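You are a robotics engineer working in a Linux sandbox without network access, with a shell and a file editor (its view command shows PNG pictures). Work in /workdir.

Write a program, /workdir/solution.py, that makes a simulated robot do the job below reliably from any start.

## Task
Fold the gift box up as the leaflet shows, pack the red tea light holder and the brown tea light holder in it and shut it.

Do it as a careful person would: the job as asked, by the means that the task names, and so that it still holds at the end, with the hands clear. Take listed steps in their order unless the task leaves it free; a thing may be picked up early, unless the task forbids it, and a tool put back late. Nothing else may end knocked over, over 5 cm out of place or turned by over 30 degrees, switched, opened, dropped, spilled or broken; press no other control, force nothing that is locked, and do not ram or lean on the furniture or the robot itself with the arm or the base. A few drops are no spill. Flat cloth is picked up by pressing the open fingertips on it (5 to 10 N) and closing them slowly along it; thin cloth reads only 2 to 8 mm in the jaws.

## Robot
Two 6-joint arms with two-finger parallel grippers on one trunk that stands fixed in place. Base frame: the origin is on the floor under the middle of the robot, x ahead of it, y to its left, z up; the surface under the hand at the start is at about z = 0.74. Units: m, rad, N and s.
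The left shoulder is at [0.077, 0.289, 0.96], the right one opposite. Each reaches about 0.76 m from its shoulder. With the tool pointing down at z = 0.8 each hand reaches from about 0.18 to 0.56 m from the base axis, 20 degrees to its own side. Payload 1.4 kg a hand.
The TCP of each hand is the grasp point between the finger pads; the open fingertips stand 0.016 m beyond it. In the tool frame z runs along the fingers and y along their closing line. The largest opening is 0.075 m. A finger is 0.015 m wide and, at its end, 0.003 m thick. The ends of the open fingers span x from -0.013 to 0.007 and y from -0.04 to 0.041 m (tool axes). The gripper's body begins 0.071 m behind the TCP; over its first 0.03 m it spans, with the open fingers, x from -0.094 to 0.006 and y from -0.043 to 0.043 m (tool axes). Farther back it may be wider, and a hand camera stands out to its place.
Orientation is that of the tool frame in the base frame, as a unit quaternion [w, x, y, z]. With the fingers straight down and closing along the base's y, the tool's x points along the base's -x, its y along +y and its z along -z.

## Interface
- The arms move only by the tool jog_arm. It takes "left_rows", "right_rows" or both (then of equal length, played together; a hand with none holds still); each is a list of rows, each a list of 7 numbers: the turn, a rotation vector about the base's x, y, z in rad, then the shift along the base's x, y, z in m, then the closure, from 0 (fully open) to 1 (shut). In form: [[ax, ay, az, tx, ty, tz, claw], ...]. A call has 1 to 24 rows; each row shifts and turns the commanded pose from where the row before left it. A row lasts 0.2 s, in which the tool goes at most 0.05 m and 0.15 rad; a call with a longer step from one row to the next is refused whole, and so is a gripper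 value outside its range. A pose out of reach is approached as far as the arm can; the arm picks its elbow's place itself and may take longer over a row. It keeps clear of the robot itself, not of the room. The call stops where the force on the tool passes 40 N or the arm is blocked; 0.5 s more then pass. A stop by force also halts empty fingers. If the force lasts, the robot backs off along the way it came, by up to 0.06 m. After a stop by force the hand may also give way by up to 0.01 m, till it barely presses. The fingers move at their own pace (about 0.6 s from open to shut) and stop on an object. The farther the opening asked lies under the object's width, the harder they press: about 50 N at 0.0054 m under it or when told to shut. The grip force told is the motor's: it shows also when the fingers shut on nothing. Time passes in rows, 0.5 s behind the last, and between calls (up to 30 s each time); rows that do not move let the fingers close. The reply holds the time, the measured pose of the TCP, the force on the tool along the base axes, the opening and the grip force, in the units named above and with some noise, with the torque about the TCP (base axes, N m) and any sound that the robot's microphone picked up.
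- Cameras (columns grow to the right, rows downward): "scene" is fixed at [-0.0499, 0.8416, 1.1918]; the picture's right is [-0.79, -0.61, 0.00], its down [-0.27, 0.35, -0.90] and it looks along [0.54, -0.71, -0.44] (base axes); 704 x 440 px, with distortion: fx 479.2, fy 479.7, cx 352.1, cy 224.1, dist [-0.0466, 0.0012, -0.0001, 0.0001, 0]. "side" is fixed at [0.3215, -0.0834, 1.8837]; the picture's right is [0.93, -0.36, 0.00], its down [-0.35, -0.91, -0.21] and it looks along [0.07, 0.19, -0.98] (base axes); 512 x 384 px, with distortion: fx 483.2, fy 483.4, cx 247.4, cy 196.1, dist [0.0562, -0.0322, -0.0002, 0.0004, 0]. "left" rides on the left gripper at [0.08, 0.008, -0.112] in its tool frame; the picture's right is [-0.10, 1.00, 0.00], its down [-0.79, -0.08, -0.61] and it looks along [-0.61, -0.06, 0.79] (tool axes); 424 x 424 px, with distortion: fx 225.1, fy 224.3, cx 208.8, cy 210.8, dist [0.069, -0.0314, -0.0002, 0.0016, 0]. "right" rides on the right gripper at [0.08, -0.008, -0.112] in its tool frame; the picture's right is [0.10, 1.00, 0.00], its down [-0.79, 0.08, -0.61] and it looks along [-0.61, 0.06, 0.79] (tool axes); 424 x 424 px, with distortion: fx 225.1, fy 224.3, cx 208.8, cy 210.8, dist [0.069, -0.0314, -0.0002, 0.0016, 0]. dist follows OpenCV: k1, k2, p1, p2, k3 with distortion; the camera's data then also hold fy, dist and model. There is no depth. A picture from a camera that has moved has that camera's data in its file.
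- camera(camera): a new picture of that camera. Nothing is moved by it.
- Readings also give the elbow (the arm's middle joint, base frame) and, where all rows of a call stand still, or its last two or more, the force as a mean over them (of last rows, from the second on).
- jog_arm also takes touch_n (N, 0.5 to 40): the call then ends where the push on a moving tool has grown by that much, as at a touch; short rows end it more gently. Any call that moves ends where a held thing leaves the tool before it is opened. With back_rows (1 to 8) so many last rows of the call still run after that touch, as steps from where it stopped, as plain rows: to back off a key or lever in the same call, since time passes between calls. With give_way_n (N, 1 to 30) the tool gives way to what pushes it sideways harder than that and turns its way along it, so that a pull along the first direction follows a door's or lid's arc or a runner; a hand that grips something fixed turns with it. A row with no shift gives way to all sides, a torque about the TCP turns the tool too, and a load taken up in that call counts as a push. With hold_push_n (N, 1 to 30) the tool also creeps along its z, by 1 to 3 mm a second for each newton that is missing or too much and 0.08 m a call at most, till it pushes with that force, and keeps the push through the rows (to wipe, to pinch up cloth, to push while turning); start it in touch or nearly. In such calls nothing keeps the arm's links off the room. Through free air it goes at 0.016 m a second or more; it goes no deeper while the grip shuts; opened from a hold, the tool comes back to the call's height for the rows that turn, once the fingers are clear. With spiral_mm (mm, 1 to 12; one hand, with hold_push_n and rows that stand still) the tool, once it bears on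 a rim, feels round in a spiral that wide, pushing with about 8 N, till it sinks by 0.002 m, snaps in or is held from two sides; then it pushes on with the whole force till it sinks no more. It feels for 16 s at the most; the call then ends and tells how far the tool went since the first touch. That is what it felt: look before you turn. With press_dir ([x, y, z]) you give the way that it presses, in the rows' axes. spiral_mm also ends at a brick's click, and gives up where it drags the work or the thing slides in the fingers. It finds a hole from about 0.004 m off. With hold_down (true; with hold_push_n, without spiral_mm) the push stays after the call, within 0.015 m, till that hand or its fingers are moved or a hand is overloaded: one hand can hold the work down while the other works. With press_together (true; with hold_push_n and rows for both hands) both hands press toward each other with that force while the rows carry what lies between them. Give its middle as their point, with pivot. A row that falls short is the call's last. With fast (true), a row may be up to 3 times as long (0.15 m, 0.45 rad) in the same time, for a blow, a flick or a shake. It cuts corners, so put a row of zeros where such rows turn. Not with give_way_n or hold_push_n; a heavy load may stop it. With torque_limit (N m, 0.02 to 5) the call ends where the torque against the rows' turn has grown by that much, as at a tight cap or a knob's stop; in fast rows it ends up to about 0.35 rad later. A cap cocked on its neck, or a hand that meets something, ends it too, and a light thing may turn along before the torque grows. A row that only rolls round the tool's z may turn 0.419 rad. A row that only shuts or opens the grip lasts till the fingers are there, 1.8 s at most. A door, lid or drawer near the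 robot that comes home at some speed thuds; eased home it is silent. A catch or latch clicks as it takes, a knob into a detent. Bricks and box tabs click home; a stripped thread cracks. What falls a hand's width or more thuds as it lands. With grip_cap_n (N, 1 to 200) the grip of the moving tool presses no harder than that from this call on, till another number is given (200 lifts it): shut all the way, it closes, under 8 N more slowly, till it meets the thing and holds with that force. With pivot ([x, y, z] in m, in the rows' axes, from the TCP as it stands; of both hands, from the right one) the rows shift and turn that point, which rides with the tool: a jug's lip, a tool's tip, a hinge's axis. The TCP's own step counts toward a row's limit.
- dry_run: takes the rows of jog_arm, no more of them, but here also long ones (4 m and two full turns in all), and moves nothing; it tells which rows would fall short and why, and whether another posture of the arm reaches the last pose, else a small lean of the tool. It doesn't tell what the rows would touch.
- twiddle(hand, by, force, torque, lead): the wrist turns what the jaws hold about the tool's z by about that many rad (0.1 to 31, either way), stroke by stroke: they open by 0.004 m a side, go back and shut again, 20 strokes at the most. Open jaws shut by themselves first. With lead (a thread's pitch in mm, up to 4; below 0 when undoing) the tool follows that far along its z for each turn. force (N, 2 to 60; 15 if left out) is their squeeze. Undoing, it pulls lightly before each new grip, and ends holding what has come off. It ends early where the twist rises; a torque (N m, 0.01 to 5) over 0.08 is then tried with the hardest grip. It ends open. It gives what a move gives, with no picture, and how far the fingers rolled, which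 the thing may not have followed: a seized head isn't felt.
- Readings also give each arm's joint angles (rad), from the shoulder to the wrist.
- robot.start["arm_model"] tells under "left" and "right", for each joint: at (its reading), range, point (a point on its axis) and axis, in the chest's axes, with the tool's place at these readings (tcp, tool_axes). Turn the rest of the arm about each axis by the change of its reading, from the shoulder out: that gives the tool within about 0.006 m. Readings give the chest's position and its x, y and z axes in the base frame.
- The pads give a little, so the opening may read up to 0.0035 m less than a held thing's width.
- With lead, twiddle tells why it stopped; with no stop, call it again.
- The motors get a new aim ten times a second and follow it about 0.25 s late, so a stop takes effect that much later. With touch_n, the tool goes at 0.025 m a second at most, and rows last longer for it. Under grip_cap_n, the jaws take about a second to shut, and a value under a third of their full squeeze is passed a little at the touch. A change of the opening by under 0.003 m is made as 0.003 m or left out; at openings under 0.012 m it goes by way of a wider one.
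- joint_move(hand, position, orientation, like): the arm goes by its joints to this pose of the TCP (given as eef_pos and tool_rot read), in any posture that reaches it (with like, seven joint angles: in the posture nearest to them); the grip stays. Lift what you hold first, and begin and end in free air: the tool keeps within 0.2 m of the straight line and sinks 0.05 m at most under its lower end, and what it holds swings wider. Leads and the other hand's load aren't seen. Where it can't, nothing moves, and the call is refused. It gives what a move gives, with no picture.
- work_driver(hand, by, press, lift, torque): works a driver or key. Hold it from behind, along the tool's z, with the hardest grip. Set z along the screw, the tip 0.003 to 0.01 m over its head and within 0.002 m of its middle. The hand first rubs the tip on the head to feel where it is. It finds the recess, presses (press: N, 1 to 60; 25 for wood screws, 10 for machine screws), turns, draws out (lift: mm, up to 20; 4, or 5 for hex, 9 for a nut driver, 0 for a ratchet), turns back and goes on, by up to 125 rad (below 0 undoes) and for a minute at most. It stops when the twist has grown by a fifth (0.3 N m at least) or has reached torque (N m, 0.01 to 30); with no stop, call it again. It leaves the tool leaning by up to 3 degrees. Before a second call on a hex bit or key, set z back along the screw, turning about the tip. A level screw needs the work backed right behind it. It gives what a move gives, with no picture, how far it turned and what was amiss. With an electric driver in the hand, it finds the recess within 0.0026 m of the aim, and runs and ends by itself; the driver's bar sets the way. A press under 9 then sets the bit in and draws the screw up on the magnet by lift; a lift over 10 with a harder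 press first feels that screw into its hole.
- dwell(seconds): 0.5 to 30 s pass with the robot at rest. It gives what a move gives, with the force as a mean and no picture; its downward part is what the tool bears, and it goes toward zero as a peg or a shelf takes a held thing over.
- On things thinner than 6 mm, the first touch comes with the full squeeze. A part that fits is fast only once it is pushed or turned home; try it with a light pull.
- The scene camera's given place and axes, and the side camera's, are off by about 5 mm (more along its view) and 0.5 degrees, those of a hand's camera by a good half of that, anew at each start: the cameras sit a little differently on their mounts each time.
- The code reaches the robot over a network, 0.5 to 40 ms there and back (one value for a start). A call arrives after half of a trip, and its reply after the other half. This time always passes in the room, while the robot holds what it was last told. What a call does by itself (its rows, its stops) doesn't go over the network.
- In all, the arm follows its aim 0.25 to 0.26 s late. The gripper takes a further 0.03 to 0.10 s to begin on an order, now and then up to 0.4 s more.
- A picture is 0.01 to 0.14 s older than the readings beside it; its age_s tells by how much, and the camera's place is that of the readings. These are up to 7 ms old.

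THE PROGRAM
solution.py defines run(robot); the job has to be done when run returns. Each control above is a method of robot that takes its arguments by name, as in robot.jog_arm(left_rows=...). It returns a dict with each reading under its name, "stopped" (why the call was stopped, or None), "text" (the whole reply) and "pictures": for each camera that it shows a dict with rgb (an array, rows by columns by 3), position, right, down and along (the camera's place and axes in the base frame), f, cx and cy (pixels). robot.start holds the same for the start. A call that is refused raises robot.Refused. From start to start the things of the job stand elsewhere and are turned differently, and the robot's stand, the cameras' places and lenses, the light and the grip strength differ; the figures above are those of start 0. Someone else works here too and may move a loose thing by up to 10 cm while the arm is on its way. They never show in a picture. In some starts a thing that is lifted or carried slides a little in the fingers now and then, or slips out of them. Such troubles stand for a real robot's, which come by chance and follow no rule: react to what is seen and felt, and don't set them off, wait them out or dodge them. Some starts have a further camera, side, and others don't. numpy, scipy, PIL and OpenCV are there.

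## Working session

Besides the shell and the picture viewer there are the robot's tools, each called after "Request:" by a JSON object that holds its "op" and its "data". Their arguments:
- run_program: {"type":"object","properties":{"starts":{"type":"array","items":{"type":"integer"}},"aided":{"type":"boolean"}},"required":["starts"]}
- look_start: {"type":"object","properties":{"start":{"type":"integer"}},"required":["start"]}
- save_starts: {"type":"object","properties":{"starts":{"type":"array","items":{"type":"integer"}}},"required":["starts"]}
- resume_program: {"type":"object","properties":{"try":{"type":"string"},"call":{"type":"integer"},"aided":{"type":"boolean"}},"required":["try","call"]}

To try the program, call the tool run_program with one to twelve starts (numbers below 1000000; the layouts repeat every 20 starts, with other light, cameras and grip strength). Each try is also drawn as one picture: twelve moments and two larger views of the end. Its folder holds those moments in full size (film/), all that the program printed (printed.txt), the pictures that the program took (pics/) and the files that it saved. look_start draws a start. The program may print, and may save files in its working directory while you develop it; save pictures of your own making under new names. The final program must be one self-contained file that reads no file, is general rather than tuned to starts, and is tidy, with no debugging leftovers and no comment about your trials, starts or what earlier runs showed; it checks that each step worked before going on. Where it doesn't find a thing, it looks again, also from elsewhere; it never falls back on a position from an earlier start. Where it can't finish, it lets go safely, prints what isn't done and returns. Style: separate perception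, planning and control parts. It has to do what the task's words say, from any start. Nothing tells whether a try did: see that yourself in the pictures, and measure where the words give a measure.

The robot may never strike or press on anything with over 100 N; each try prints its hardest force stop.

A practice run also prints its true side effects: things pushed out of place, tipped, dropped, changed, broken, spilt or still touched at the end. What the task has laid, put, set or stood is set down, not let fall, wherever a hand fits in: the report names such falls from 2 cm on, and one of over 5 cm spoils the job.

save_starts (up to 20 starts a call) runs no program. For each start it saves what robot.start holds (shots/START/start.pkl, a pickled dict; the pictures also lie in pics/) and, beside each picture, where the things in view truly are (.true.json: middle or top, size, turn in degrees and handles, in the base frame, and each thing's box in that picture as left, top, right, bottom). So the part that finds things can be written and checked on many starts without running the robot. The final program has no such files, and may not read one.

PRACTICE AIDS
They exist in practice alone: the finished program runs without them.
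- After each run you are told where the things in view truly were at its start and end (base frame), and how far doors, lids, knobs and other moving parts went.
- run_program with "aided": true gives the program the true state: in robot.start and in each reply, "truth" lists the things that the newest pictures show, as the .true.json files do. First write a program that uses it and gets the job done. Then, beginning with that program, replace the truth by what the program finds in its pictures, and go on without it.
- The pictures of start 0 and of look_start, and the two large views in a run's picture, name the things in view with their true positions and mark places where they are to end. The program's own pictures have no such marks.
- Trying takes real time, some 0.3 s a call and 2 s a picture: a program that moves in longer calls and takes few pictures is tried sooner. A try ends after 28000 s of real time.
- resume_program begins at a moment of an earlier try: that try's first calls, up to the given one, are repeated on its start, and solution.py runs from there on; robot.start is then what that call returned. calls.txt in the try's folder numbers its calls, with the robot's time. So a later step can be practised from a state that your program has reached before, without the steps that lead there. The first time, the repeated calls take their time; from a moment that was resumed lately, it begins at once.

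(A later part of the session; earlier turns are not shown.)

Request:
{"op": "run_program", "data": {"starts": [164,165,166,167,168,169,170,171,172,173,174,175]}}

```text
start 164: the program ran to its end; ended at 2249 s after 865 calls; force stops 0; side effects: none; picture: runs/122_start164/film.png
truly, at the start (base frame, m): gift box middle [0.27, 0.182, 0.741], turned 11.0 degrees; tea light holder middle [0.357, -0.089, 0.749], turned -14.0 degrees; gift box inside top [0.27, 0.184, 0.743], turned 11.0 degrees; tea light holder middle [0.524, -0.117, 0.749], turned 139.0 degrees; gift box leaflet middle [0.532, 0.202, 0.887], turned -90.0 degrees; gift box right side middle [0.379, 0.203, 0.741], turned to 0.0 degrees (shut 90.0, open 0.0); mill collar middle [0.255, -0.338, 0.748], turned -90.0 degrees; gift box right back ear middle [0.36, 0.306, 0.741], turned to 0.0 degrees (shut 90.0, open 0.0); gift box right front ear middle [0.399, 0.097, 0.741], turned to -0.0 degrees (shut 90.0, open 0.0); mill knob middle [0.355, -0.338, 0.75], turned -90.0 degrees; gift box front wall middle [0.29, 0.078, 0.741], turned to -0.0 degrees (shut 90.0, open 0.0); mill foot middle [0.405, -0.458, 0.827], turned -90.0 degrees; gift box back wall middle [0.251, 0.286, 0.741], turned to -0.0 degrees (shut 90.0, open 0.0); gift box wall top middle [0.295, 0.051, 0.741], turned to -0.0 degrees (shut 90.0, open 0.0); pepper mill leaflet middle [0.533, -0.458, 0.887], turned -90.0 degrees; gift box inner wall middle [0.3, 0.025, 0.741], turned to 0.0 degrees (shut 90.0, open 0.0)
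truly, at the end (base frame, m): gift box middle [0.361, 0.071, 0.741], turned 2.0 degrees; tea light holder middle [0.321, 0.069, 0.752], turned 18.0 degrees; gift box inside top [0.361, 0.072, 0.743], turned 2.0 degrees; tea light holder middle [0.405, 0.072, 0.752], turned 100.0 degrees; pyramid post middle [0.29, 0.592, 0.8], turned -90.0 degrees; pyramid post middle [0.29, 0.652, 0.8], turned -90.0 degrees; turned tree middle [0.195, 0.627, 0.765], turned -90.0 degrees; mill foot middle [0.405, -0.458, 0.827], turned -90.0 degrees; mill barrel middle [0.39, -0.663, 0.775], turned -90.0 degrees; mill collar middle [0.255, -0.338, 0.748], turned -90.0 degrees; top cross middle [0.392, 0.642, 0.745], turned -90.0 degrees; mill knob middle [0.355, -0.338, 0.75], turned -90.0 degrees; pepper mill leaflet middle [0.533, -0.458, 0.887], turned -90.0 degrees; turned tree middle [0.195, 0.747, 0.765], turned -90.0 degrees; mill head middle [0.335, -0.243, 0.759], turned -90.0 degrees; maple band middle [0.225, -0.243, 0.746], turned -90.0 degrees
truly, parts that move: gift box right side turns from 90 (shut) to 0 (open) degrees: 0 at the start, 0 to 147.7 on the way, 89.7 at the end; gift box right back ear turns from 90 (shut) to 0 (open) degrees: 0 at the start, -32.8 to 147.4 on the way, 89.4 at the end; gift box right front ear turns from 90 (shut) to 0 (open) degrees: -0 at the start, -32.9 to 139.4 on the way, 89.6 at the end; gift box front wall turns from 90 (shut) to 0 (open) degrees: -0 at the start, -0.2 to 90.8 on the way, 89.4 at the end; gift box back wall turns from 90 (shut) to 0 (open) degrees: -0 at the start, -0.8 to 90.5 on the way, 87.6 at the end; gift box wall top turns from 90 (shut) to 0 (open) degrees: -0 at the start, -0.1 to 119.5 on the way,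 91.7 at the end; gift box inner wall turns from 90 (shut) to 0 (open) degrees: 0 at the start, 0 to 110 on the way, 87.5 at the end; gift box left side turns from 90 (shut) to 0 (open) degrees: 0 at the start, 0 to 144.7 on the way, 89.7 at the end
The box is folded, packed and shut.

start 165: the program ran to its end; ended at 2367 s after 925 calls; force stops 2, the hardest at 40 N; side effects: none; picture: runs/122_start165/film.png
truly, at the start (base frame, m): gift box middle [0.285, 0.052, 0.741], turned 20.0 degrees; tea light holder middle [0.197, -0.238, 0.749], turned 79.0 degrees; gift box inside top [0.285, 0.053, 0.743], turned 20.0 degrees; tea light holder middle [0.354, -0.233, 0.749], turned 151.0 degrees; mill head middle [0.335, -0.393, 0.759], turned -90.0 degrees; gift box left side middle [0.181, 0.015, 0.741], turned to 0.0 degrees (shut 90.0, open 0.0); gift box back wall middle [0.25, 0.151, 0.741], turned to -0.0 degrees (shut 90.0, open 0.0); gift box front wall middle [0.321, -0.048, 0.741], turned to -0.0 degrees (shut 90.0, open 0.0); gift box right side middle [0.39, 0.088, 0.741], turned to 0.0 degrees (shut 90.0, open 0.0); maple band middle [0.225, -0.393, 0.746], turned -90.0 degrees; gift box wall top middle [0.33, -0.074, 0.741], turned to -0.0 degrees (shut 90.0, open 0.0); gift box left back ear middle [0.146, 0.114, 0.741], turned to 0.0 degrees (shut 90.0, open 0.0); gift box left front ear middle [0.217, -0.087, 0.741], turned to -0.0 degrees (shut 90.0, open 0.0); gift box right back ear middle [0.354, 0.188, 0.741], turned to 0.0 degrees (shut 90.0, open 0.0); gift box inner wall middle [0.339, -0.099, 0.741], turned to 0.0 degrees (shut 90.0, open 0.0); gift box right front ear middle [0.425, -0.013, 0.741],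 turned to -0.0 degrees (shut 90.0, open 0.0)
truly, at the end (base frame, m): gift box middle [0.348, -0.036, 0.741], turned 1.0 degrees; tea light holder middle [0.303, -0.031, 0.752], turned 65.0 degrees; gift box inside top [0.348, -0.034, 0.743], turned 1.0 degrees; tea light holder middle [0.378, -0.032, 0.752], turned 32.0 degrees; pyramid post middle [0.29, 0.502, 0.8], turned -90.0 degrees; pyramid post middle [0.29, 0.562, 0.8], turned -90.0 degrees; pyramid post middle [0.29, 0.442, 0.8], turned -90.0 degrees; pyramid post middle [0.29, 0.622, 0.8], turned -90.0 degrees; turned tree middle [0.195, 0.537, 0.765], turned -90.0 degrees; turned tree middle [0.195, 0.477, 0.765], turned -90.0 degrees; mill collar middle [0.255, -0.488, 0.748], turned -90.0 degrees; turned tree middle [0.195, 0.597, 0.765], turned -90.0 degrees; mill knob middle [0.355, -0.488, 0.75], turned -90.0 degrees; maple band middle [0.225, -0.393, 0.746], turned -90.0 degrees; top cross middle [0.392, 0.492, 0.745], turned -90.0 degrees; mill head middle [0.335, -0.393, 0.759], turned -90.0 degrees
truly, parts that move: gift box left side turns from 90 (shut) to 0 (open) degrees: 0 at the start, 0 to 145.3 on the way, 89.5 at the end; gift box back wall turns from 90 (shut) to 0 (open) degrees: -0 at the start, -1.9 to 90.5 on the way, 88.6 at the end; gift box front wall turns from 90 (shut) to 0 (open) degrees: -0 at the start, -0.2 to 90.7 on the way, 89.4 at the end; gift box right side turns from 90 (shut) to 0 (open) degrees: 0 at the start, 0 to 146.5 on the way, 89.5 at the end; gift box wall top turns from 90 (shut) to 0 (open) degrees: -0 at the start, -0 to 107.9 on the way, 88.7 at the end; gift box left back ear turns from 90 (shut) to 0 (open) degrees: 0 at the start, -25.7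 to 147.3 on the way, 89.5 at the end; gift box left front ear turns from 90 (shut) to 0 (open) degrees: -0 at the start, -25.7 to 148.8 on the way, 89.6 at the end; gift box right back ear turns from 90 (shut) to 0 (open) degrees: 0 at the start, -27.9 to 147.6 on the way, 89.5 at the end
The box is folded, packed and shut.

start 166: the program ran to its end; ended at 2238 s after 881 calls; force stops 1, the hardest at 44 N; side effects: none; picture: runs/122_start166/film.png
truly, at the start (base frame, m): gift box middle [0.379, 0.205, 0.741], turned 19.0 degrees; tea light holder middle [0.348, -0.036, 0.749], turned 4.0 degrees; gift box inside top [0.379, 0.206, 0.743], turned 19.0 degrees; tea light holder middle [0.361, -0.128, 0.749], turned 15.0 degrees; mill collar middle [0.355, -0.338, 0.748], turned -90.0 degrees; gift box left back ear middle [0.241, 0.269, 0.741], turned to 0.0 degrees (shut 90.0, open 0.0); gift box back wall middle [0.346, 0.305, 0.741], turned to -0.0 degrees (shut 90.0, open 0.0); gift box left side middle [0.274, 0.169, 0.741], turned to 0.0 degrees (shut 90.0, open 0.0); gift box left lid wing middle [0.217, 0.371, 0.741], turned to 0.0 degrees (shut 90.0, open 0.0); gift box lid middle [0.314, 0.4, 0.741], turned to -0.0 degrees (shut 90.0, open 0.0); maple band middle [0.325, -0.243, 0.746], turned -90.0 degrees; mill knob middle [0.455, -0.338, 0.75], turned -90.0 degrees; gift box right back ear middle [0.45, 0.339, 0.741], turned to 0.0 degrees (shut 90.0, open 0.0); mill foot middle [0.505, -0.458, 0.827], turned -90.0 degrees; gift box right side middle [0.484, 0.24, 0.741], turned to 0.0 degrees (shut 90.0, open 0.0); mill head middle [0.435, -0.243, 0.759], turned -90.0 degrees
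truly, at the end (base frame, m): gift box middle [0.383, 0.031, 0.741], turned 0.0 degrees; tea light holder middle [0.346, 0.031, 0.752], turned 109.0 degrees; gift box inside top [0.383, 0.033, 0.743], turned 0.0 degrees; tea light holder middle [0.418, 0.033, 0.752], turned 46.0 degrees; turned tree middle [0.295, 0.627, 0.765], turned -90.0 degrees; pyramid post middle [0.39, 0.592, 0.8], turned -90.0 degrees; pyramid post middle [0.39, 0.652, 0.8], turned -90.0 degrees; turned tree middle [0.295, 0.687, 0.765], turned -90.0 degrees; pyramid post middle [0.39, 0.712, 0.8], turned -90.0 degrees; mill collar middle [0.355, -0.338, 0.748], turned -90.0 degrees; pyramid post middle [0.39, 0.772, 0.8], turned -90.0 degrees; mill foot middle [0.505, -0.458, 0.827], turned -90.0 degrees; mill barrel middle [0.49, -0.663, 0.775], turned -90.0 degrees; top cross middle [0.492, 0.642, 0.745], turned -90.0 degrees; mill knob middle [0.455, -0.338, 0.75], turned -90.0 degrees; maple band middle [0.325, -0.243, 0.746], turned -90.0 degrees
truly, parts that move: gift box left back ear turns from 90 (shut) to 0 (open) degrees: 0 at the start, -31.7 to 147.1 on the way, 89.5 at the end; gift box back wall turns from 90 (shut) to 0 (open) degrees: -0 at the start, -1.2 to 90.5 on the way, 88.2 at the end; gift box left side turns from 90 (shut) to 0 (open) degrees: 0 at the start, 0 to 147.5 on the way, 89.6 at the end; gift box left lid wing turns from 90 (shut) to 0 (open) degrees: 0 at the start, 0 to 160.7 on the way, 96.2 at the end; gift box lid turns from 90 (shut) to 0 (open) degrees: -0 at the start, -0.9 to 94.2 on the way, 94.2 at the end; gift box right back ear turns from 90 (shut) to 0 (open) degrees: 0 at the start, -39.7 to 146.5 on the way, 89.5 at the end; gift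 box right side turns from 90 (shut) to 0 (open) degrees: 0 at the start, 0 to 149.3 on the way, 89.6 at the end; gift box front wall turns from 90 (shut) to 0 (open) degrees: -0 at the start, -0.1 to 90.7 on the way, 89.4 at the end
The box is folded, packed and shut.

start 167: the program ran to its end; ended at 2502 s after 946 calls; force stops 0; side effects: none; picture: runs/122_start167/film.png
truly, at the start (base frame, m): gift box middle [0.27, 0.169, 0.741], turned 1.0 degrees; tea light holder middle [0.193, -0.068, 0.749], turned -67.0 degrees; gift box inside top [0.27, 0.171, 0.743], turned 1.0 degrees; tea light holder middle [0.313, -0.106, 0.749], turned 39.0 degrees; gift box leaflet middle [0.526, 0.208, 0.887], turned -89.0 degrees; gift box inner wall middle [0.272, 0.009, 0.741], turned to 0.0 degrees (shut 90.0, open 0.0); gift box wall top middle [0.271, 0.036, 0.741], turned to -0.0 degrees (shut 90.0, open 0.0); gift box front wall middle [0.271, 0.063, 0.741], turned to -0.0 degrees (shut 90.0, open 0.0); gift box right back ear middle [0.379, 0.275, 0.741], turned to 0.0 degrees (shut 90.0, open 0.0); gift box back wall middle [0.269, 0.275, 0.741], turned to -0.0 degrees (shut 90.0, open 0.0); gift box right side middle [0.38, 0.17, 0.741], turned to 0.0 degrees (shut 90.0, open 0.0); gift box left front ear middle [0.16, 0.06, 0.741], turned to -0.0 degrees (shut 90.0, open 0.0); gift box right front ear middle [0.381, 0.063, 0.741], turned to -0.0 degrees (shut 90.0, open 0.0); gift box right lid wing middle [0.368, 0.379, 0.741], turned to 0.0 degrees (shut 90.0, open 0.0); gift box lid middle [0.267, 0.375, 0.741], turned to 0.0 degrees (shut 90.0, open 0.0); gift box left back ear middle [0.158, 0.273, 0.741], turned to 0.0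 degrees (shut 90.0, open 0.0)
truly, at the end (base frame, m): gift box middle [0.348, 0.055, 0.741], turned 0.0 degrees; tea light holder middle [0.314, 0.055, 0.752], turned -82.0 degrees; gift box inside top [0.348, 0.057, 0.743], turned 0.0 degrees; tea light holder middle [0.392, 0.045, 0.752], turned 146.0 degrees; pyramid post middle [0.29, 0.592, 0.8], turned -90.0 degrees; pyramid post middle [0.29, 0.652, 0.8], turned -90.0 degrees; pyramid post middle [0.29, 0.712, 0.8], turned -90.0 degrees; mill foot middle [0.405, -0.458, 0.827], turned -90.0 degrees; mill barrel middle [0.39, -0.663, 0.775], turned -90.0 degrees; top cross middle [0.392, 0.642, 0.745], turned -90.0 degrees; mill collar middle [0.255, -0.338, 0.748], turned -90.0 degrees; mill knob middle [0.355, -0.338, 0.75], turned -90.0 degrees; pepper mill leaflet middle [0.533, -0.458, 0.887], turned -90.0 degrees; maple band middle [0.225, -0.243, 0.746], turned -90.0 degrees; mill head middle [0.335, -0.243, 0.759], turned -90.0 degrees; turntable spindle middle [0.4, 0.792, 0.812], turned -90.0 degrees
truly, parts that move: gift box inner wall turns from 90 (shut) to 0 (open) degrees: 0 at the start, -0.3 to 110.3 on the way, 85.8 at the end; gift box wall top turns from 90 (shut) to 0 (open) degrees: -0 at the start, -0 to 113.9 on the way, 93.4 at the end; gift box front wall turns from 90 (shut) to 0 (open) degrees: -0 at the start, -0.2 to 91.1 on the way, 89.4 at the end; gift box right back ear turns from 90 (shut) to 0 (open) degrees: 0 at the start, -27.9 to 147.5 on the way, 89.4 at the end; gift box back wall turns from 90 (shut) to 0 (open) degrees: -0 at the start, -1.4 to 90.5 on the way, 87.8 at the end; gift box right side turns from 90 (shut) to 0 (open) degrees: 0 at the start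, 0 to 147.6 on the way, 89.9 at the end; gift box left front ear turns from 90 (shut) to 0 (open) degrees: -0 at the start, -27.4 to 139.4 on the way, 89.6 at the end; gift box right front ear turns from 90 (shut) to 0 (open) degrees: -0 at the start, -28.5 to 138.8 on the way, 89.6 at the end
The box is folded, packed and shut.

start 168: the program ran to its end; ended at 2516 s after 964 calls; force stops 0; side effects: none; picture: runs/122_start168/film.png
truly, at the start (base frame, m): gift box middle [0.25, 0.188, 0.741], turned -7.0 degrees; tea light holder middle [0.288, -0.094, 0.749], turned 89.0 degrees; gift box inside top [0.25, 0.19, 0.743], turned -7.0 degrees; tea light holder middle [0.373, 0.003, 0.749], turned 103.0 degrees; gift box back wall middle [0.262, 0.293, 0.741], turned to -0.0 degrees (shut 90.0, open 0.0); gift box lid middle [0.274, 0.393, 0.741], turned to 0.0 degrees (shut 90.0, open 0.0); gift box right back ear middle [0.372, 0.279, 0.741], turned to 0.0 degrees (shut 90.0, open 0.0); gift box right lid wing middle [0.375, 0.384, 0.741], turned to 0.0 degrees (shut 90.0, open 0.0); gift box inner wall middle [0.23, 0.029, 0.741], turned to 0.0 degrees (shut 90.0, open 0.0); gift box left back ear middle [0.153, 0.306, 0.741], turned to 0.0 degrees (shut 90.0, open 0.0); gift box wall top middle [0.233, 0.056, 0.741], turned to -0.0 degrees (shut 90.0, open 0.0); gift box leaflet middle [0.531, 0.255, 0.887], turned -91.0 degrees; gift box right side middle [0.359, 0.175, 0.741], turned to 0.0 degrees (shut 90.0, open 0.0); gift box left lid wing middle [0.175, 0.408, 0.741], turned to 0.0 degrees (shut 90.0, open 0.0); gift box front wall middle [0.237, 0.083, 0.741], turned to -0.0 degrees (shut 90.0, open 0.0); gift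 box right front ear middle [0.346, 0.068, 0.741], turned to -0.0 degrees (shut 90.0, open 0.0)
truly, at the end (base frame, m): gift box middle [0.363, 0.059, 0.741], turned 0.0 degrees; gift box inside top [0.363, 0.061, 0.743], turned 0.0 degrees; tea light holder middle [0.396, 0.062, 0.752], turned 150.0 degrees; pyramid post middle [0.29, 0.642, 0.8], turned -90.0 degrees; pyramid post middle [0.29, 0.702, 0.8], turned -90.0 degrees; mill barrel middle [0.39, -0.613, 0.775], turned -90.0 degrees; turned tree middle [0.195, 0.677, 0.765], turned -90.0 degrees; mill foot middle [0.405, -0.408, 0.827], turned -90.0 degrees; pyramid post middle [0.29, 0.762, 0.8], turned -90.0 degrees; turned tree middle [0.195, 0.737, 0.765], turned -90.0 degrees; top cross middle [0.392, 0.692, 0.745], turned -90.0 degrees; mill collar middle [0.255, -0.288, 0.748], turned -90.0 degrees; pepper mill leaflet middle [0.533, -0.408, 0.887], turned -90.0 degrees; mill knob middle [0.355, -0.288, 0.75], turned -90.0 degrees; gift box leaflet middle [0.532, 0.255, 0.887], turned -90.0 degrees; maple band middle [0.225, -0.193, 0.746], turned -90.0 degrees
truly, parts that move: gift box back wall turns from 90 (shut) to 0 (open) degrees: -0 at the start, -1.3 to 90.5 on the way, 87.6 at the end; gift box lid turns from 90 (shut) to 0 (open) degrees: 0 at the start, -0.8 to 94.9 on the way, 94.9 at the end; gift box right back ear turns from 90 (shut) to 0 (open) degrees: 0 at the start, -27.9 to 147.8 on the way, 89.4 at the end; gift box right lid wing turns from 90 (shut) to 0 (open) degrees: 0 at the start, 0 to 164.1 on the way, 98.1 at the end; gift box inner wall turns from 90 (shut) to 0 (open) degrees: 0 at the start, -0.7 to 109.1 on the way, 84.9 at the end; gift box left back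 ear turns from 90 (shut) to 0 (open) degrees: 0 at the start, -27.9 to 147.1 on the way, 89.4 at the end; gift box wall top turns from 90 (shut) to 0 (open) degrees: -0 at the start, -0.1 to 115.1 on the way, 94.2 at the end; gift box right side turns from 90 (shut) to 0 (open) degrees: 0 at the start, 0 to 146.4 on the way, 89.7 at the end
The box is folded, packed and shut.

start 169: the program ran to its end; ended at 2499 s after 970 calls; force stops 1, the hardest at 40 N; side effects: none; picture: runs/122_start169/film.png
truly, at the start (base frame, m): gift box middle [0.334, 0.186, 0.741], turned -8.0 degrees; tea light holder middle [0.246, -0.05, 0.749], turned -122.0 degrees; gift box inside top [0.334, 0.188, 0.743], turned -8.0 degrees; tea light holder middle [0.456, -0.096, 0.749], turned -74.0 degrees; gift box back wall middle [0.348, 0.291, 0.741], turned to -0.0 degrees (shut 90.0, open 0.0); gift box left back ear middle [0.239, 0.306, 0.741], turned to 0.0 degrees (shut 90.0, open 0.0); gift box left side middle [0.224, 0.202, 0.741], turned to 0.0 degrees (shut 90.0, open 0.0); mill collar middle [0.305, -0.338, 0.748], turned -90.0 degrees; mill knob middle [0.405, -0.338, 0.75], turned -90.0 degrees; gift box lid middle [0.362, 0.39, 0.741], turned to 0.0 degrees (shut 90.0, open 0.0); gift box right back ear middle [0.458, 0.275, 0.741], turned to 0.0 degrees (shut 90.0, open 0.0); gift box right side middle [0.443, 0.171, 0.741], turned to 0.0 degrees (shut 90.0, open 0.0); gift box left lid wing middle [0.263, 0.408, 0.741], turned to 0.0 degrees (shut 90.0, open 0.0); gift box front wall middle [0.319, 0.081, 0.741], turned to -0.0 degrees (shut 90.0, open 0.0); mill foot middle [0.455, -0.458, 0.827], turned -90.0 degrees; maple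 band middle [0.275, -0.243, 0.746], turned -90.0 degrees
truly, at the end (base frame, m): gift box middle [0.387, 0.066, 0.741], turned 1.0 degrees; tea light holder middle [0.348, 0.072, 0.752], turned -47.0 degrees; gift box inside top [0.387, 0.068, 0.743], turned 1.0 degrees; tea light holder middle [0.427, 0.071, 0.752], turned -28.0 degrees; pyramid post middle [0.34, 0.592, 0.8], turned -90.0 degrees; turned tree middle [0.245, 0.627, 0.765], turned -90.0 degrees; pyramid post middle [0.34, 0.652, 0.8], turned -90.0 degrees; turned tree middle [0.245, 0.687, 0.765], turned -90.0 degrees; mill collar middle [0.305, -0.338, 0.748], turned -90.0 degrees; mill foot middle [0.455, -0.458, 0.827], turned -90.0 degrees; mill barrel middle [0.44, -0.663, 0.775], turned -90.0 degrees; mill knob middle [0.405, -0.338, 0.75], turned -90.0 degrees; top cross middle [0.442, 0.642, 0.745], turned -90.0 degrees; pepper mill leaflet middle [0.583, -0.458, 0.887], turned -90.0 degrees; maple band middle [0.275, -0.243, 0.746], turned -90.0 degrees; mill head middle [0.385, -0.243, 0.759], turned -90.0 degrees
truly, parts that move: gift box back wall turns from 90 (shut) to 0 (open) degrees: -0 at the start, -0.4 to 90.5 on the way, 88.6 at the end; gift box left back ear turns from 90 (shut) to 0 (open) degrees: 0 at the start, -37.8 to 147.6 on the way, 89.5 at the end; gift box left side turns from 90 (shut) to 0 (open) degrees: 0 at the start, 0 to 148.9 on the way, 90 at the end; gift box lid turns from 90 (shut) to 0 (open) degrees: 0 at the start, -0.7 to 93.9 on the way, 93.9 at the end; gift box right back ear turns from 90 (shut) to 0 (open) degrees: 0 at the start, -27.9 to 147.4 on the way, 89.5 at the end; gift box right side turns from 90 (shut) to 0 (open) degrees: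 0 at the start, 0 to 146.3 on the way, 89.5 at the end; gift box left lid wing turns from 90 (shut) to 0 (open) degrees: 0 at the start, 0 to 156.6 on the way, 93.6 at the end; gift box front wall turns from 90 (shut) to 0 (open) degrees: -0 at the start, -0.1 to 90.8 on the way, 89.4 at the end
The box is folded, packed and shut.

start 170: the program ran to its end; ended at 2531 s after 964 calls; force stops 0; side effects: none; picture: runs/122_start170/film.png
truly, at the start (base frame, m): gift box middle [0.28, 0.261, 0.741], turned 2.0 degrees; tea light holder middle [0.249, -0.044, 0.749], turned -63.0 degrees; gift box inside top [0.28, 0.263, 0.743], turned 2.0 degrees; tea light holder middle [0.464, -0.034, 0.749], turned 18.0 degrees; mill foot middle [0.405, -0.408, 0.827], turned -90.0 degrees; mill knob middle [0.355, -0.288, 0.75], turned -90.0 degrees; mill collar middle [0.255, -0.288, 0.748], turned -90.0 degrees; pepper mill leaflet middle [0.533, -0.408, 0.887], turned -90.0 degrees; mill head middle [0.335, -0.193, 0.759], turned -90.0 degrees; gift box leaflet middle [0.533, 0.252, 0.887], turned -90.0 degrees; maple band middle [0.225, -0.193, 0.746], turned -90.0 degrees; gift box back wall middle [0.277, 0.367, 0.741], turned to -0.0 degrees (shut 90.0, open 0.0); gift box right back ear middle [0.388, 0.369, 0.741], turned to 0.0 degrees (shut 90.0, open 0.0); gift box right side middle [0.391, 0.264, 0.741], turned to 0.0 degrees (shut 90.0, open 0.0); mill barrel middle [0.39, -0.613, 0.775], turned -90.0 degrees; gift box lid middle [0.275, 0.467, 0.741], turned to 0.0 degrees (shut 90.0, open 0.0)
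truly, at the end (base frame, m): gift box middle [0.352, 0.095, 0.741], turned 0.0 degrees; tea light holder middle [0.317, 0.093, 0.752], turned -47.0 degrees; gift box inside top [0.352, 0.096, 0.743], turned 0.0 degrees; tea light holder middle [0.395, 0.1, 0.752], turned -24.0 degrees; pyramid post middle [0.29, 0.642, 0.8], turned -90.0 degrees; pyramid post middle [0.29, 0.702, 0.8], turned -90.0 degrees; turned tree middle [0.195, 0.677, 0.765], turned -90.0 degrees; mill barrel middle [0.39, -0.613, 0.775], turned -90.0 degrees; mill foot middle [0.405, -0.408, 0.827], turned -90.0 degrees; pyramid post middle [0.29, 0.762, 0.8], turned -90.0 degrees; turned tree middle [0.195, 0.737, 0.765], turned -90.0 degrees; top cross middle [0.392, 0.692, 0.745], turned -90.0 degrees; mill collar middle [0.255, -0.288, 0.748], turned -90.0 degrees; pepper mill leaflet middle [0.533, -0.408, 0.887], turned -90.0 degrees; mill knob middle [0.355, -0.288, 0.75], turned -90.0 degrees; turned tree middle [0.195, 0.797, 0.765], turned -90.0 degrees
truly, parts that move: gift box back wall turns from 90 (shut) to 0 (open) degrees: -0 at the start, -0.7 to 90.5 on the way, 88 at the end; gift box right back ear turns from 90 (shut) to 0 (open) degrees: 0 at the start, -27.9 to 147.9 on the way, 89.4 at the end; gift box right side turns from 90 (shut) to 0 (open) degrees: 0 at the start, 0 to 148.1 on the way, 89.6 at the end; gift box lid turns from 90 (shut) to 0 (open) degrees: 0 at the start, -1.1 to 94.5 on the way, 94.5 at the end; gift box left back ear turns from 90 (shut) to 0 (open) degrees: 0 at the start, -40.1 to 146.4 on the way, 89.5 at the end; gift box left side turns from 90 (shut) to 0 (open) degrees: 0 at the start, 0 to 149.4 on the way, 90 at the end; gift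 box right lid wing turns from 90 (shut) to 0 (open) degrees: 0 at the start, 0 to 158.1 on the way, 94.2 at the end; gift box front wall turns from 90 (shut) to 0 (open) degrees: -0 at the start, -0.1 to 90.7 on the way, 89.4 at the end
The box is folded, packed and shut.

start 171: the program ran to its end; ended at 2995 s after 1251 calls; force stops 4, the hardest at 40 N; side effects: none; picture: runs/122_start171/film.png
truly, at the start (base frame, m): gift box middle [0.389, 0.175, 0.741], turned 4.0 degrees; tea light holder middle [0.292, -0.126, 0.749], turned 93.0 degrees; gift box inside top [0.389, 0.177, 0.743], turned 4.0 degrees; tea light holder middle [0.441, -0.124, 0.749], turned 115.0 degrees; mill collar middle [0.355, -0.338, 0.748], turned -90.0 degrees; gift box left side middle [0.279, 0.168, 0.741], turned to 0.0 degrees (shut 90.0, open 0.0); gift box left back ear middle [0.272, 0.273, 0.741], turned to 0.0 degrees (shut 90.0, open 0.0); gift box left front ear middle [0.286, 0.06, 0.741], turned to -0.0 degrees (shut 90.0, open 0.0); gift box back wall middle [0.382, 0.281, 0.741], turned to -0.0 degrees (shut 90.0, open 0.0); mill knob middle [0.455, -0.338, 0.75], turned -90.0 degrees; maple band middle [0.325, -0.243, 0.746], turned -90.0 degrees; gift box front wall middle [0.397, 0.07, 0.741], turned to -0.0 degrees (shut 90.0, open 0.0); mill foot middle [0.505, -0.458, 0.827], turned -90.0 degrees; gift box wall top middle [0.398, 0.043, 0.741], turned to -0.0 degrees (shut 90.0, open 0.0); mill head middle [0.435, -0.243, 0.759], turned -90.0 degrees; gift box left lid wing middle [0.274, 0.377, 0.741], turned to 0.0 degrees (shut 90.0, open 0.0)
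truly, at the end (base frame, m): gift box middle [0.39, -0.048, 0.741], turned -4.0 degrees; tea light holder middle [0.35, -0.032, 0.752], turned 15.0 degrees; gift box inside top [0.391, -0.046, 0.743], turned -4.0 degrees; tea light holder middle [0.432, -0.041, 0.752], turned 70.0 degrees; pyramid post middle [0.39, 0.592, 0.8], turned -90.0 degrees; turned tree middle [0.295, 0.627, 0.765], turned -90.0 degrees; pyramid post middle [0.39, 0.652, 0.8], turned -90.0 degrees; turned tree middle [0.295, 0.687, 0.765], turned -90.0 degrees; pyramid post middle [0.39, 0.712, 0.8], turned -90.0 degrees; mill collar middle [0.355, -0.338, 0.748], turned -90.0 degrees; turned tree middle [0.295, 0.747, 0.765], turned -90.0 degrees; pyramid post middle [0.39, 0.772, 0.8], turned -90.0 degrees; mill foot middle [0.505, -0.458, 0.827], turned -90.0 degrees; top cross middle [0.492, 0.642, 0.745], turned -90.0 degrees; mill barrel middle [0.49, -0.663, 0.775], turned -90.0 degrees; mill knob middle [0.455, -0.338, 0.75], turned -90.0 degrees
truly, parts that move: gift box left side turns from 90 (shut) to 0 (open) degrees: 0 at the start, 0 to 149 on the way, 89.6 at the end; gift box left back ear turns from 90 (shut) to 0 (open) degrees: 0 at the start, -38.5 to 147 on the way, 87.9 at the end; gift box left front ear turns from 90 (shut) to 0 (open) degrees: -0 at the start, -38.5 to 139.1 on the way, 89.6 at the end; gift box back wall turns from 90 (shut) to 0 (open) degrees: -0 at the start, -1.3 to 90.5 on the way, 52.7 at the end; gift box front wall turns from 90 (shut) to 0 (open) degrees: -0 at the start, -0.1 to 90.7 on the way, 89.4 at the end; gift box wall top turns from 90 (shut) to 0 (open) degrees: -0 at the start, -0.1 to 119.4 on the way, 90.9 at the end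; gift box left lid wing turns from 90 (shut) to 0 (open) degrees: 0 at the start, 0 to 154.1 on the way, 89.5 at the end; gift box inner wall turns from 90 (shut) to 0 (open) degrees: 0 at the start, -0.1 to 107.6 on the way, 88.2 at the end
Could not shut the lid: 6 attempts have failed.
Also not done: nothing

start 172: the program ran to its end; ended at 1993 s after 745 calls; force stops 0; side effects: none; picture: runs/122_start172/film.png
truly, at the start (base frame, m): gift box middle [0.321, -0.036, 0.741], turned -5.0 degrees; tea light holder middle [0.281, -0.3, 0.749], turned -21.0 degrees; gift box inside top [0.321, -0.035, 0.743], turned -5.0 degrees; tea light holder middle [0.558, -0.246, 0.749], turned -75.0 degrees; mill head middle [0.385, -0.393, 0.759], turned -90.0 degrees; maple band middle [0.275, -0.393, 0.746], turned -90.0 degrees; gift box back wall middle [0.329, 0.069, 0.741], turned to -0.0 degrees (shut 90.0, open 0.0); gift box left side middle [0.211, -0.028, 0.741], turned to 0.0 degrees (shut 90.0, open 0.0); gift box left back ear middle [0.219, 0.077, 0.741], turned to 0.0 degrees (shut 90.0, open 0.0); mill collar middle [0.305, -0.488, 0.748], turned -90.0 degrees; mill knob middle [0.405, -0.488, 0.75], turned -90.0 degrees; gift box lid middle [0.337, 0.169, 0.741], turned to 0.0 degrees (shut 90.0, open 0.0); gift box front wall middle [0.313, -0.142, 0.741], turned to -0.0 degrees (shut 90.0, open 0.0); gift box left lid wing middle [0.238, 0.18, 0.741], turned to 0.0 degrees (shut 90.0, open 0.0); gift box right side middle [0.431, -0.045, 0.741], turned to 0.0 degrees (shut 90.0, open 0.0); gift box right back ear middle [0.439, 0.06, 0.741], turned to 0.0 degrees (shut 90.0, open 0.0)
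truly, at the end (base frame, m): gift box middle [0.393, -0.041, 0.741], turned 0.0 degrees; tea light holder middle [0.353, -0.038, 0.752], turned -155.0 degrees; gift box inside top [0.393, -0.039, 0.743], turned 0.0 degrees; tea light holder middle [0.433, -0.036, 0.752], turned -120.0 degrees; pyramid post middle [0.34, 0.502, 0.8], turned -90.0 degrees; turned tree middle [0.245, 0.537, 0.765], turned -90.0 degrees; turned tree middle [0.245, 0.477, 0.765], turned -90.0 degrees; pyramid post middle [0.34, 0.442, 0.8], turned -90.0 degrees; mill collar middle [0.305, -0.488, 0.748], turned -90.0 degrees; maple band middle [0.275, -0.393, 0.746], turned -90.0 degrees; mill knob middle [0.405, -0.488, 0.75], turned -90.0 degrees; mill head middle [0.385, -0.393, 0.759], turned -90.0 degrees; top cross middle [0.442, 0.492, 0.745], turned -90.0 degrees; mill foot middle [0.455, -0.608, 0.827], turned -90.0 degrees; pepper mill leaflet middle [0.583, -0.608, 0.887], turned -90.0 degrees; mill barrel middle [0.44, -0.813, 0.775], turned -90.0 degrees
truly, parts that move: gift box back wall turns from 90 (shut) to 0 (open) degrees: -0 at the start, -0.5 to 90.5 on the way, 87.6 at the end; gift box left side turns from 90 (shut) to 0 (open) degrees: 0 at the start, 0 to 149.6 on the way, 90 at the end; gift box left back ear turns from 90 (shut) to 0 (open) degrees: 0 at the start, -41 to 147.2 on the way, 89.4 at the end; gift box lid turns from 90 (shut) to 0 (open) degrees: 0 at the start, -0.6 to 94.9 on the way, 94.9 at the end; gift box front wall turns from 90 (shut) to 0 (open) degrees: -0 at the start, -0.2 to 90.7 on the way, 89.4 at the end; gift box left lid wing turns from 90 (shut) to 0 (open) degrees: 0 at the start, 0 to 154.6 on the way, 92.4 at the end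; gift box right side turns from 90 (shut) to 0 (open) degrees: 0 at the start, 0 to 149.8 on the way, 89.7 at the end; gift box right back ear turns from 90 (shut) to 0 (open) degrees: 0 at the start, -41.6 to 147.5 on the way, 89.4 at the end
The box is folded, packed and shut.

start 173: the program ran to its end; ended at 2534 s after 955 calls; force stops 0; side effects: none; picture: runs/122_start173/film.png
truly, at the start (base frame, m): gift box middle [0.236, 0.131, 0.741], turned 2.0 degrees; tea light holder middle [0.283, -0.149, 0.749], turned -130.0 degrees; gift box inside top [0.236, 0.132, 0.743], turned 2.0 degrees; tea light holder middle [0.451, -0.105, 0.749], turned -72.0 degrees; mill head middle [0.335, -0.243, 0.759], turned -90.0 degrees; gift box inner wall middle [0.242, -0.029, 0.741], turned to 0.0 degrees (shut 90.0, open 0.0); gift box front wall middle [0.24, 0.025, 0.741], turned to -0.0 degrees (shut 90.0, open 0.0); maple band middle [0.225, -0.243, 0.746], turned -90.0 degrees; gift box right side middle [0.346, 0.135, 0.741], turned to 0.0 degrees (shut 90.0, open 0.0); gift box wall top middle [0.241, -0.002, 0.741], turned to -0.0 degrees (shut 90.0, open 0.0); gift box right front ear middle [0.35, 0.027, 0.741], turned to -0.0 degrees (shut 90.0, open 0.0); gift box back wall middle [0.232, 0.236, 0.741], turned to -0.0 degrees (shut 90.0, open 0.0); gift box right back ear middle [0.342, 0.24, 0.741], turned to 0.0 degrees (shut 90.0, open 0.0); mill knob middle [0.355, -0.338, 0.75], turned -90.0 degrees; mill collar middle [0.255, -0.338, 0.748], turned -90.0 degrees; gift box leaflet middle [0.532, 0.202, 0.887], turned -90.0 degrees
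truly, at the end (base frame, m): gift box middle [0.356, 0.095, 0.741], turned 0.0 degrees; tea light holder middle [0.323, 0.094, 0.752], turned 125.0 degrees; gift box inside top [0.356, 0.096, 0.743], turned 0.0 degrees; tea light holder middle [0.399, 0.097, 0.752], turned -98.0 degrees; pyramid post middle [0.29, 0.592, 0.8], turned -90.0 degrees; pyramid post middle [0.29, 0.652, 0.8], turned -90.0 degrees; pyramid post middle [0.29, 0.712, 0.8], turned -90.0 degrees; mill foot middle [0.405, -0.458, 0.827], turned -90.0 degrees; top cross middle [0.392, 0.642, 0.745], turned -90.0 degrees; mill barrel middle [0.39, -0.663, 0.775], turned -90.0 degrees; mill collar middle [0.255, -0.338, 0.748], turned -90.0 degrees; mill knob middle [0.355, -0.338, 0.75], turned -90.0 degrees; pepper mill leaflet middle [0.533, -0.458, 0.887], turned -90.0 degrees; maple band middle [0.225, -0.243, 0.746], turned -90.0 degrees; mill head middle [0.335, -0.243, 0.759], turned -90.0 degrees; turntable spindle middle [0.4, 0.792, 0.812], turned -90.0 degrees
truly, parts that move: gift box inner wall turns from 90 (shut) to 0 (open) degrees: 0 at the start, 0 to 107.5 on the way, 84.7 at the end; gift box front wall turns from 90 (shut) to 0 (open) degrees: -0 at the start, -0.2 to 91.1 on the way, 89.4 at the end; gift box right side turns from 90 (shut) to 0 (open) degrees: 0 at the start, 0 to 144.8 on the way, 89.7 at the end; gift box wall top turns from 90 (shut) to 0 (open) degrees: -0 at the start, -0 to 119.3 on the way, 94.6 at the end; gift box right front ear turns from 90 (shut) to 0 (open) degrees: -0 at the start, -24.4 to 138.9 on the way, 89.6 at the end; gift box back wall turns from 90 (shut) to 0 (open) degrees: -0 at the start, -1 to 90.5 on the way, 87.5 at the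 end; gift box right back ear turns from 90 (shut) to 0 (open) degrees: 0 at the start, -24.3 to 147.7 on the way, 89.4 at the end; gift box lid turns from 90 (shut) to 0 (open) degrees: 0 at the start, -0.5 to 94.9 on the way, 94.9 at the end
The box is folded, packed and shut.

start 174: the program ran to its end; ended at 2326 s after 893 calls; force stops 0; side effects: none; picture: runs/122_start174/film.png
truly, at the start (base frame, m): gift box middle [0.378, 0.092, 0.741], turned -14.0 degrees; tea light holder middle [0.598, -0.157, 0.749], turned -108.0 degrees; gift box inside top [0.378, 0.093, 0.743], turned -14.0 degrees; tea light holder middle [0.385, -0.173, 0.749], turned -91.0 degrees; gift box left side middle [0.27, 0.118, 0.741], turned to 0.0 degrees (shut 90.0, open 0.0); maple band middle [0.325, -0.293, 0.746], turned -90.0 degrees; gift box left front ear middle [0.245, 0.013, 0.741], turned to -0.0 degrees (shut 90.0, open 0.0); gift box inner wall middle [0.34, -0.064, 0.741], turned to 0.0 degrees (shut 90.0, open 0.0); gift box front wall middle [0.353, -0.011, 0.741], turned to -0.0 degrees (shut 90.0, open 0.0); mill head middle [0.435, -0.293, 0.759], turned -90.0 degrees; gift box left back ear middle [0.295, 0.22, 0.741], turned to 0.0 degrees (shut 90.0, open 0.0); gift box back wall middle [0.403, 0.195, 0.741], turned to -0.0 degrees (shut 90.0, open 0.0); gift box wall top middle [0.346, -0.038, 0.741], turned to -0.0 degrees (shut 90.0, open 0.0); gift box right side middle [0.485, 0.066, 0.741], turned to 0.0 degrees (shut 90.0, open 0.0); gift box right front ear middle [0.46, -0.039, 0.741], turned to -0.0 degrees (shut 90.0, open 0.0); mill collar middle [0.355, -0.388, 0.748], turned -90.0 degrees
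truly, at the end (base frame, m): gift box middle [0.405, 0.025, 0.741], turned 14.0 degrees; tea light holder middle [0.444, 0.036, 0.752], turned -137.0 degrees; gift box inside top [0.404, 0.027, 0.743], turned 14.0 degrees; tea light holder middle [0.368, 0.018, 0.752], turned -133.0 degrees; pyramid post middle [0.39, 0.542, 0.8], turned -90.0 degrees; pyramid post middle [0.39, 0.602, 0.8], turned -90.0 degrees; pyramid post middle [0.39, 0.662, 0.8], turned -90.0 degrees; mill collar middle [0.355, -0.388, 0.748], turned -90.0 degrees; top cross middle [0.492, 0.592, 0.745], turned -90.0 degrees; maple band middle [0.325, -0.293, 0.746], turned -90.0 degrees; mill knob middle [0.455, -0.388, 0.75], turned -90.0 degrees; mill foot middle [0.505, -0.508, 0.827], turned -90.0 degrees; mill head middle [0.435, -0.293, 0.759], turned -90.0 degrees; mill barrel middle [0.49, -0.713, 0.775], turned -90.0 degrees; pepper mill leaflet middle [0.633, -0.508, 0.887], turned -90.0 degrees
truly, parts that move: gift box left side turns from 90 (shut) to 0 (open) degrees: 0 at the start, 0 to 146.4 on the way, 89.8 at the end; gift box left front ear turns from 90 (shut) to 0 (open) degrees: -0 at the start, -27.9 to 139.4 on the way, 89.6 at the end; gift box inner wall turns from 90 (shut) to 0 (open) degrees: 0 at the start, -0.2 to 104.5 on the way, 84.4 at the end; gift box front wall turns from 90 (shut) to 0 (open) degrees: -0 at the start, -0.1 to 90.8 on the way, 89.4 at the end; gift box left back ear turns from 90 (shut) to 0 (open) degrees: 0 at the start, -27.9 to 146.8 on the way, 89.4 at the end; gift box back wall turns from 90 (shut) to 0 (open) degrees: -0 at the start, -2.9 to 90.5 on the way, 87.5 at the end; gift box wall top turns from 90 (shut) to 0 (open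) degrees: -0 at the start, -0.1 to 115.1 on the way, 94.7 at the end; gift box right side turns from 90 (shut) to 0 (open) degrees: 0 at the start, 0 to 148.8 on the way, 89.8 at the end
The box is folded, packed and shut.

start 175: the program ran to its end; ended at 2096 s after 822 calls; force stops 0; side effects: none; picture: runs/122_start175/film.png
truly, at the start (base frame, m): gift box middle [0.368, 0.016, 0.741], turned 3.0 degrees; tea light holder middle [0.296, -0.259, 0.749], turned -158.0 degrees; gift box inside top [0.368, 0.017, 0.743], turned 3.0 degrees; tea light holder middle [0.489, -0.215, 0.749], turned 74.0 degrees; gift box back wall middle [0.362, 0.121, 0.741], turned to -0.0 degrees (shut 90.0, open 0.0); gift box left side middle [0.257, 0.009, 0.741], turned to 0.0 degrees (shut 90.0, open 0.0); gift box left back ear middle [0.252, 0.114, 0.741], turned to 0.0 degrees (shut 90.0, open 0.0); maple band middle [0.325, -0.393, 0.746], turned -90.0 degrees; gift box front wall middle [0.374, -0.09, 0.741], turned to -0.0 degrees (shut 90.0, open 0.0); gift box right side middle [0.478, 0.022, 0.741], turned to 0.0 degrees (shut 90.0, open 0.0); gift box right back ear middle [0.472, 0.127, 0.741], turned to 0.0 degrees (shut 90.0, open 0.0); gift box lid middle [0.356, 0.222, 0.741], turned to 0.0 degrees (shut 90.0, open 0.0); gift box left front ear middle [0.264, -0.098, 0.741], turned to -0.0 degrees (shut 90.0, open 0.0); gift box left lid wing middle [0.256, 0.219, 0.741], turned to 0.0 degrees (shut 90.0, open 0.0); gift box inner wall middle [0.377, -0.144, 0.741], turned to 0.0 degrees (shut 90.0, open 0.0); gift box wall top middle [0.376, -0.117, 0.741], turned to -0.0 degrees (shut 90.0, open 0.0)
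truly, at the end (base frame, m): gift box middle [0.434, -0.017, 0.741], turned 15.0 degrees; tea light holder middle [0.398, -0.023, 0.752], turned -175.0 degrees; gift box inside top [0.434, -0.015, 0.743], turned 15.0 degrees; tea light holder middle [0.472, -0.003, 0.752], turned 164.0 degrees; turned tree middle [0.295, 0.537, 0.765], turned -90.0 degrees; turned tree middle [0.295, 0.477, 0.765], turned -90.0 degrees; mill collar middle [0.355, -0.488, 0.748], turned -90.0 degrees; pyramid post middle [0.39, 0.502, 0.8], turned -90.0 degrees; pyramid post middle [0.39, 0.562, 0.8], turned -90.0 degrees; pyramid post middle [0.39, 0.442, 0.8], turned -90.0 degrees; pyramid post middle [0.39, 0.622, 0.8], turned -90.0 degrees; maple band middle [0.325, -0.393, 0.746], turned -90.0 degrees; mill knob middle [0.455, -0.488, 0.75], turned -90.0 degrees; mill head middle [0.435, -0.393, 0.759], turned -90.0 degrees; mill foot middle [0.505, -0.608, 0.827], turned -90.0 degrees; top cross middle [0.492, 0.492, 0.745], turned -90.0 degrees
truly, parts that move: gift box back wall turns from 90 (shut) to 0 (open) degrees: -0 at the start, -1 to 90.5 on the way, 89.3 at the end; gift box left side turns from 90 (shut) to 0 (open) degrees: 0 at the start, 0 to 142.5 on the way, 89.5 at the end; gift box left back ear turns from 90 (shut) to 0 (open) degrees: 0 at the start, -18.1 to 146.6 on the way, 89.5 at the end; gift box front wall turns from 90 (shut) to 0 (open) degrees: -0 at the start, -0.1 to 91.2 on the way, 89.4 at the end; gift box right side turns from 90 (shut) to 0 (open) degrees: 0 at the start, 0 to 146.4 on the way, 89.5 at the end; gift box right back ear turns from 90 (shut) to 0 (open) degrees: 0 at the start, -27.9 to 146.8 on the way, 89.5 at the end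; gift box lid turns from 90 (shut) to 0 (open) degrees: 0 at the start, -0.9 to 93.2 on the way, 93.2 at the end; gift box left front ear turns from 90 (shut) to 0 (open) degrees: -0 at the start, -18.1 to 139.2 on the way, 89.6 at the end
The box is folded, packed and shut.
```

```bash
cd /workdir; ls runs/122_start168 runs/122_start168/film; ls runs/122_start168/pics | tail -24; grep -c . runs/122_start171/calls.txt; grep -nE "camera" runs/122_start171/calls.txt | tail -62 | cut -c1-60 | paste - - - -
```

```text
runs/122_start168:
calls.txt
film
film.png
pics
printed.txt
solution.py

runs/122_start168/film:
00_0s.png
01_61s.png
02_129s.png
03_205s.png
04_352s.png
05_566s.png
06_884s.png
07_1168s.png
08_1439s.png
09_1686s.png
10_2083s.png
11_2516s.png
926_right.json
926_right.png
929_right.json
929_right.png
931_right.json
931_right.png
944_left.json
944_left.png
946_right.json
946_right.png
949_right.json
949_right.png
953_right.json
953_right.png
955_right.json
955_right.png
968_right.json
968_right.png
970_right.json
970_right.png
974_left.json
974_left.png
985_right.json
985_right.png
1251
822:822 2164.4 s camera	825:825 2166.3 s camera	841:841 2195.9 s camera	844:844 2206.2 s camera
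850:850 2214.8 s camera	861:861 2235.7 s camera	882:882 2257.1 s camera	902:902 2276.0 s camera
922:922 2295.0 s camera	935:935 2337.1 s camera	937:937 2340.1 s camera	939:939 2357.2 s camera
941:941 2360.8 s camera	944:944 2369.3 s camera	948:948 2376.4 s camera	958:958 2397.4 s camera
979:979 2417.6 s camera	992:992 2458.1 s camera	994:994 2461.1 s camera	996:996 2477.8 s camera
998:998 2481.6 s camera	1001:1001 2491.5 s camera	1006:1006 2499.1 s camera	1016:1016 2520.0 s camera
1018:1018 2521.5 s camera	1020:1020 2523.2 s camera	1022:1022 2524.9 s camera	1042:1042 2542.4 s camera
1055:1055 2582.5 s camera	1057:1057 2585.4 s camera	1059:1059 2600.9 s camera	1061:1061 2604.7 s camera
1064:1064 2614.7 s camera	1069:1069 2622.5 s camera	1079:1079 2643.2 s camera	1099:1099 2660.5 s camera
1101:1101 2662.4 s camera	1108:1108 2675.0 s camera	1112:1112 2701.5 s camera	1115:1115 2710.4 s camera
1117:1117 2721.7 s camera	1120:1120 2729.5 s camera	1123:1123 2738.8 s camera	1128:1128 2746.8 s camera
1138:1138 2767.6 s camera	1140:1140 2769.0 s camera	1160:1160 2786.7 s camera	1173:1173 2827.1 s camera
1175:1175 2830.3 s camera	1177:1177 2843.2 s camera	1179:1179 2846.9 s camera	1181:1181 2855.8 s camera
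1189:1189 2869.2 s camera	1191:1191 2873.7 s camera	1195:1195 2880.8 s camera	1205:1205 2901.6 s camera
1207:1207 2903.5 s camera	1227:1227 2920.9 s camera	1240:1240 2960.4 s camera	1242:1242 2963.6 s camera
1244:1244 2980.0 s camera	1246:1246 2984.0 s camera		
```

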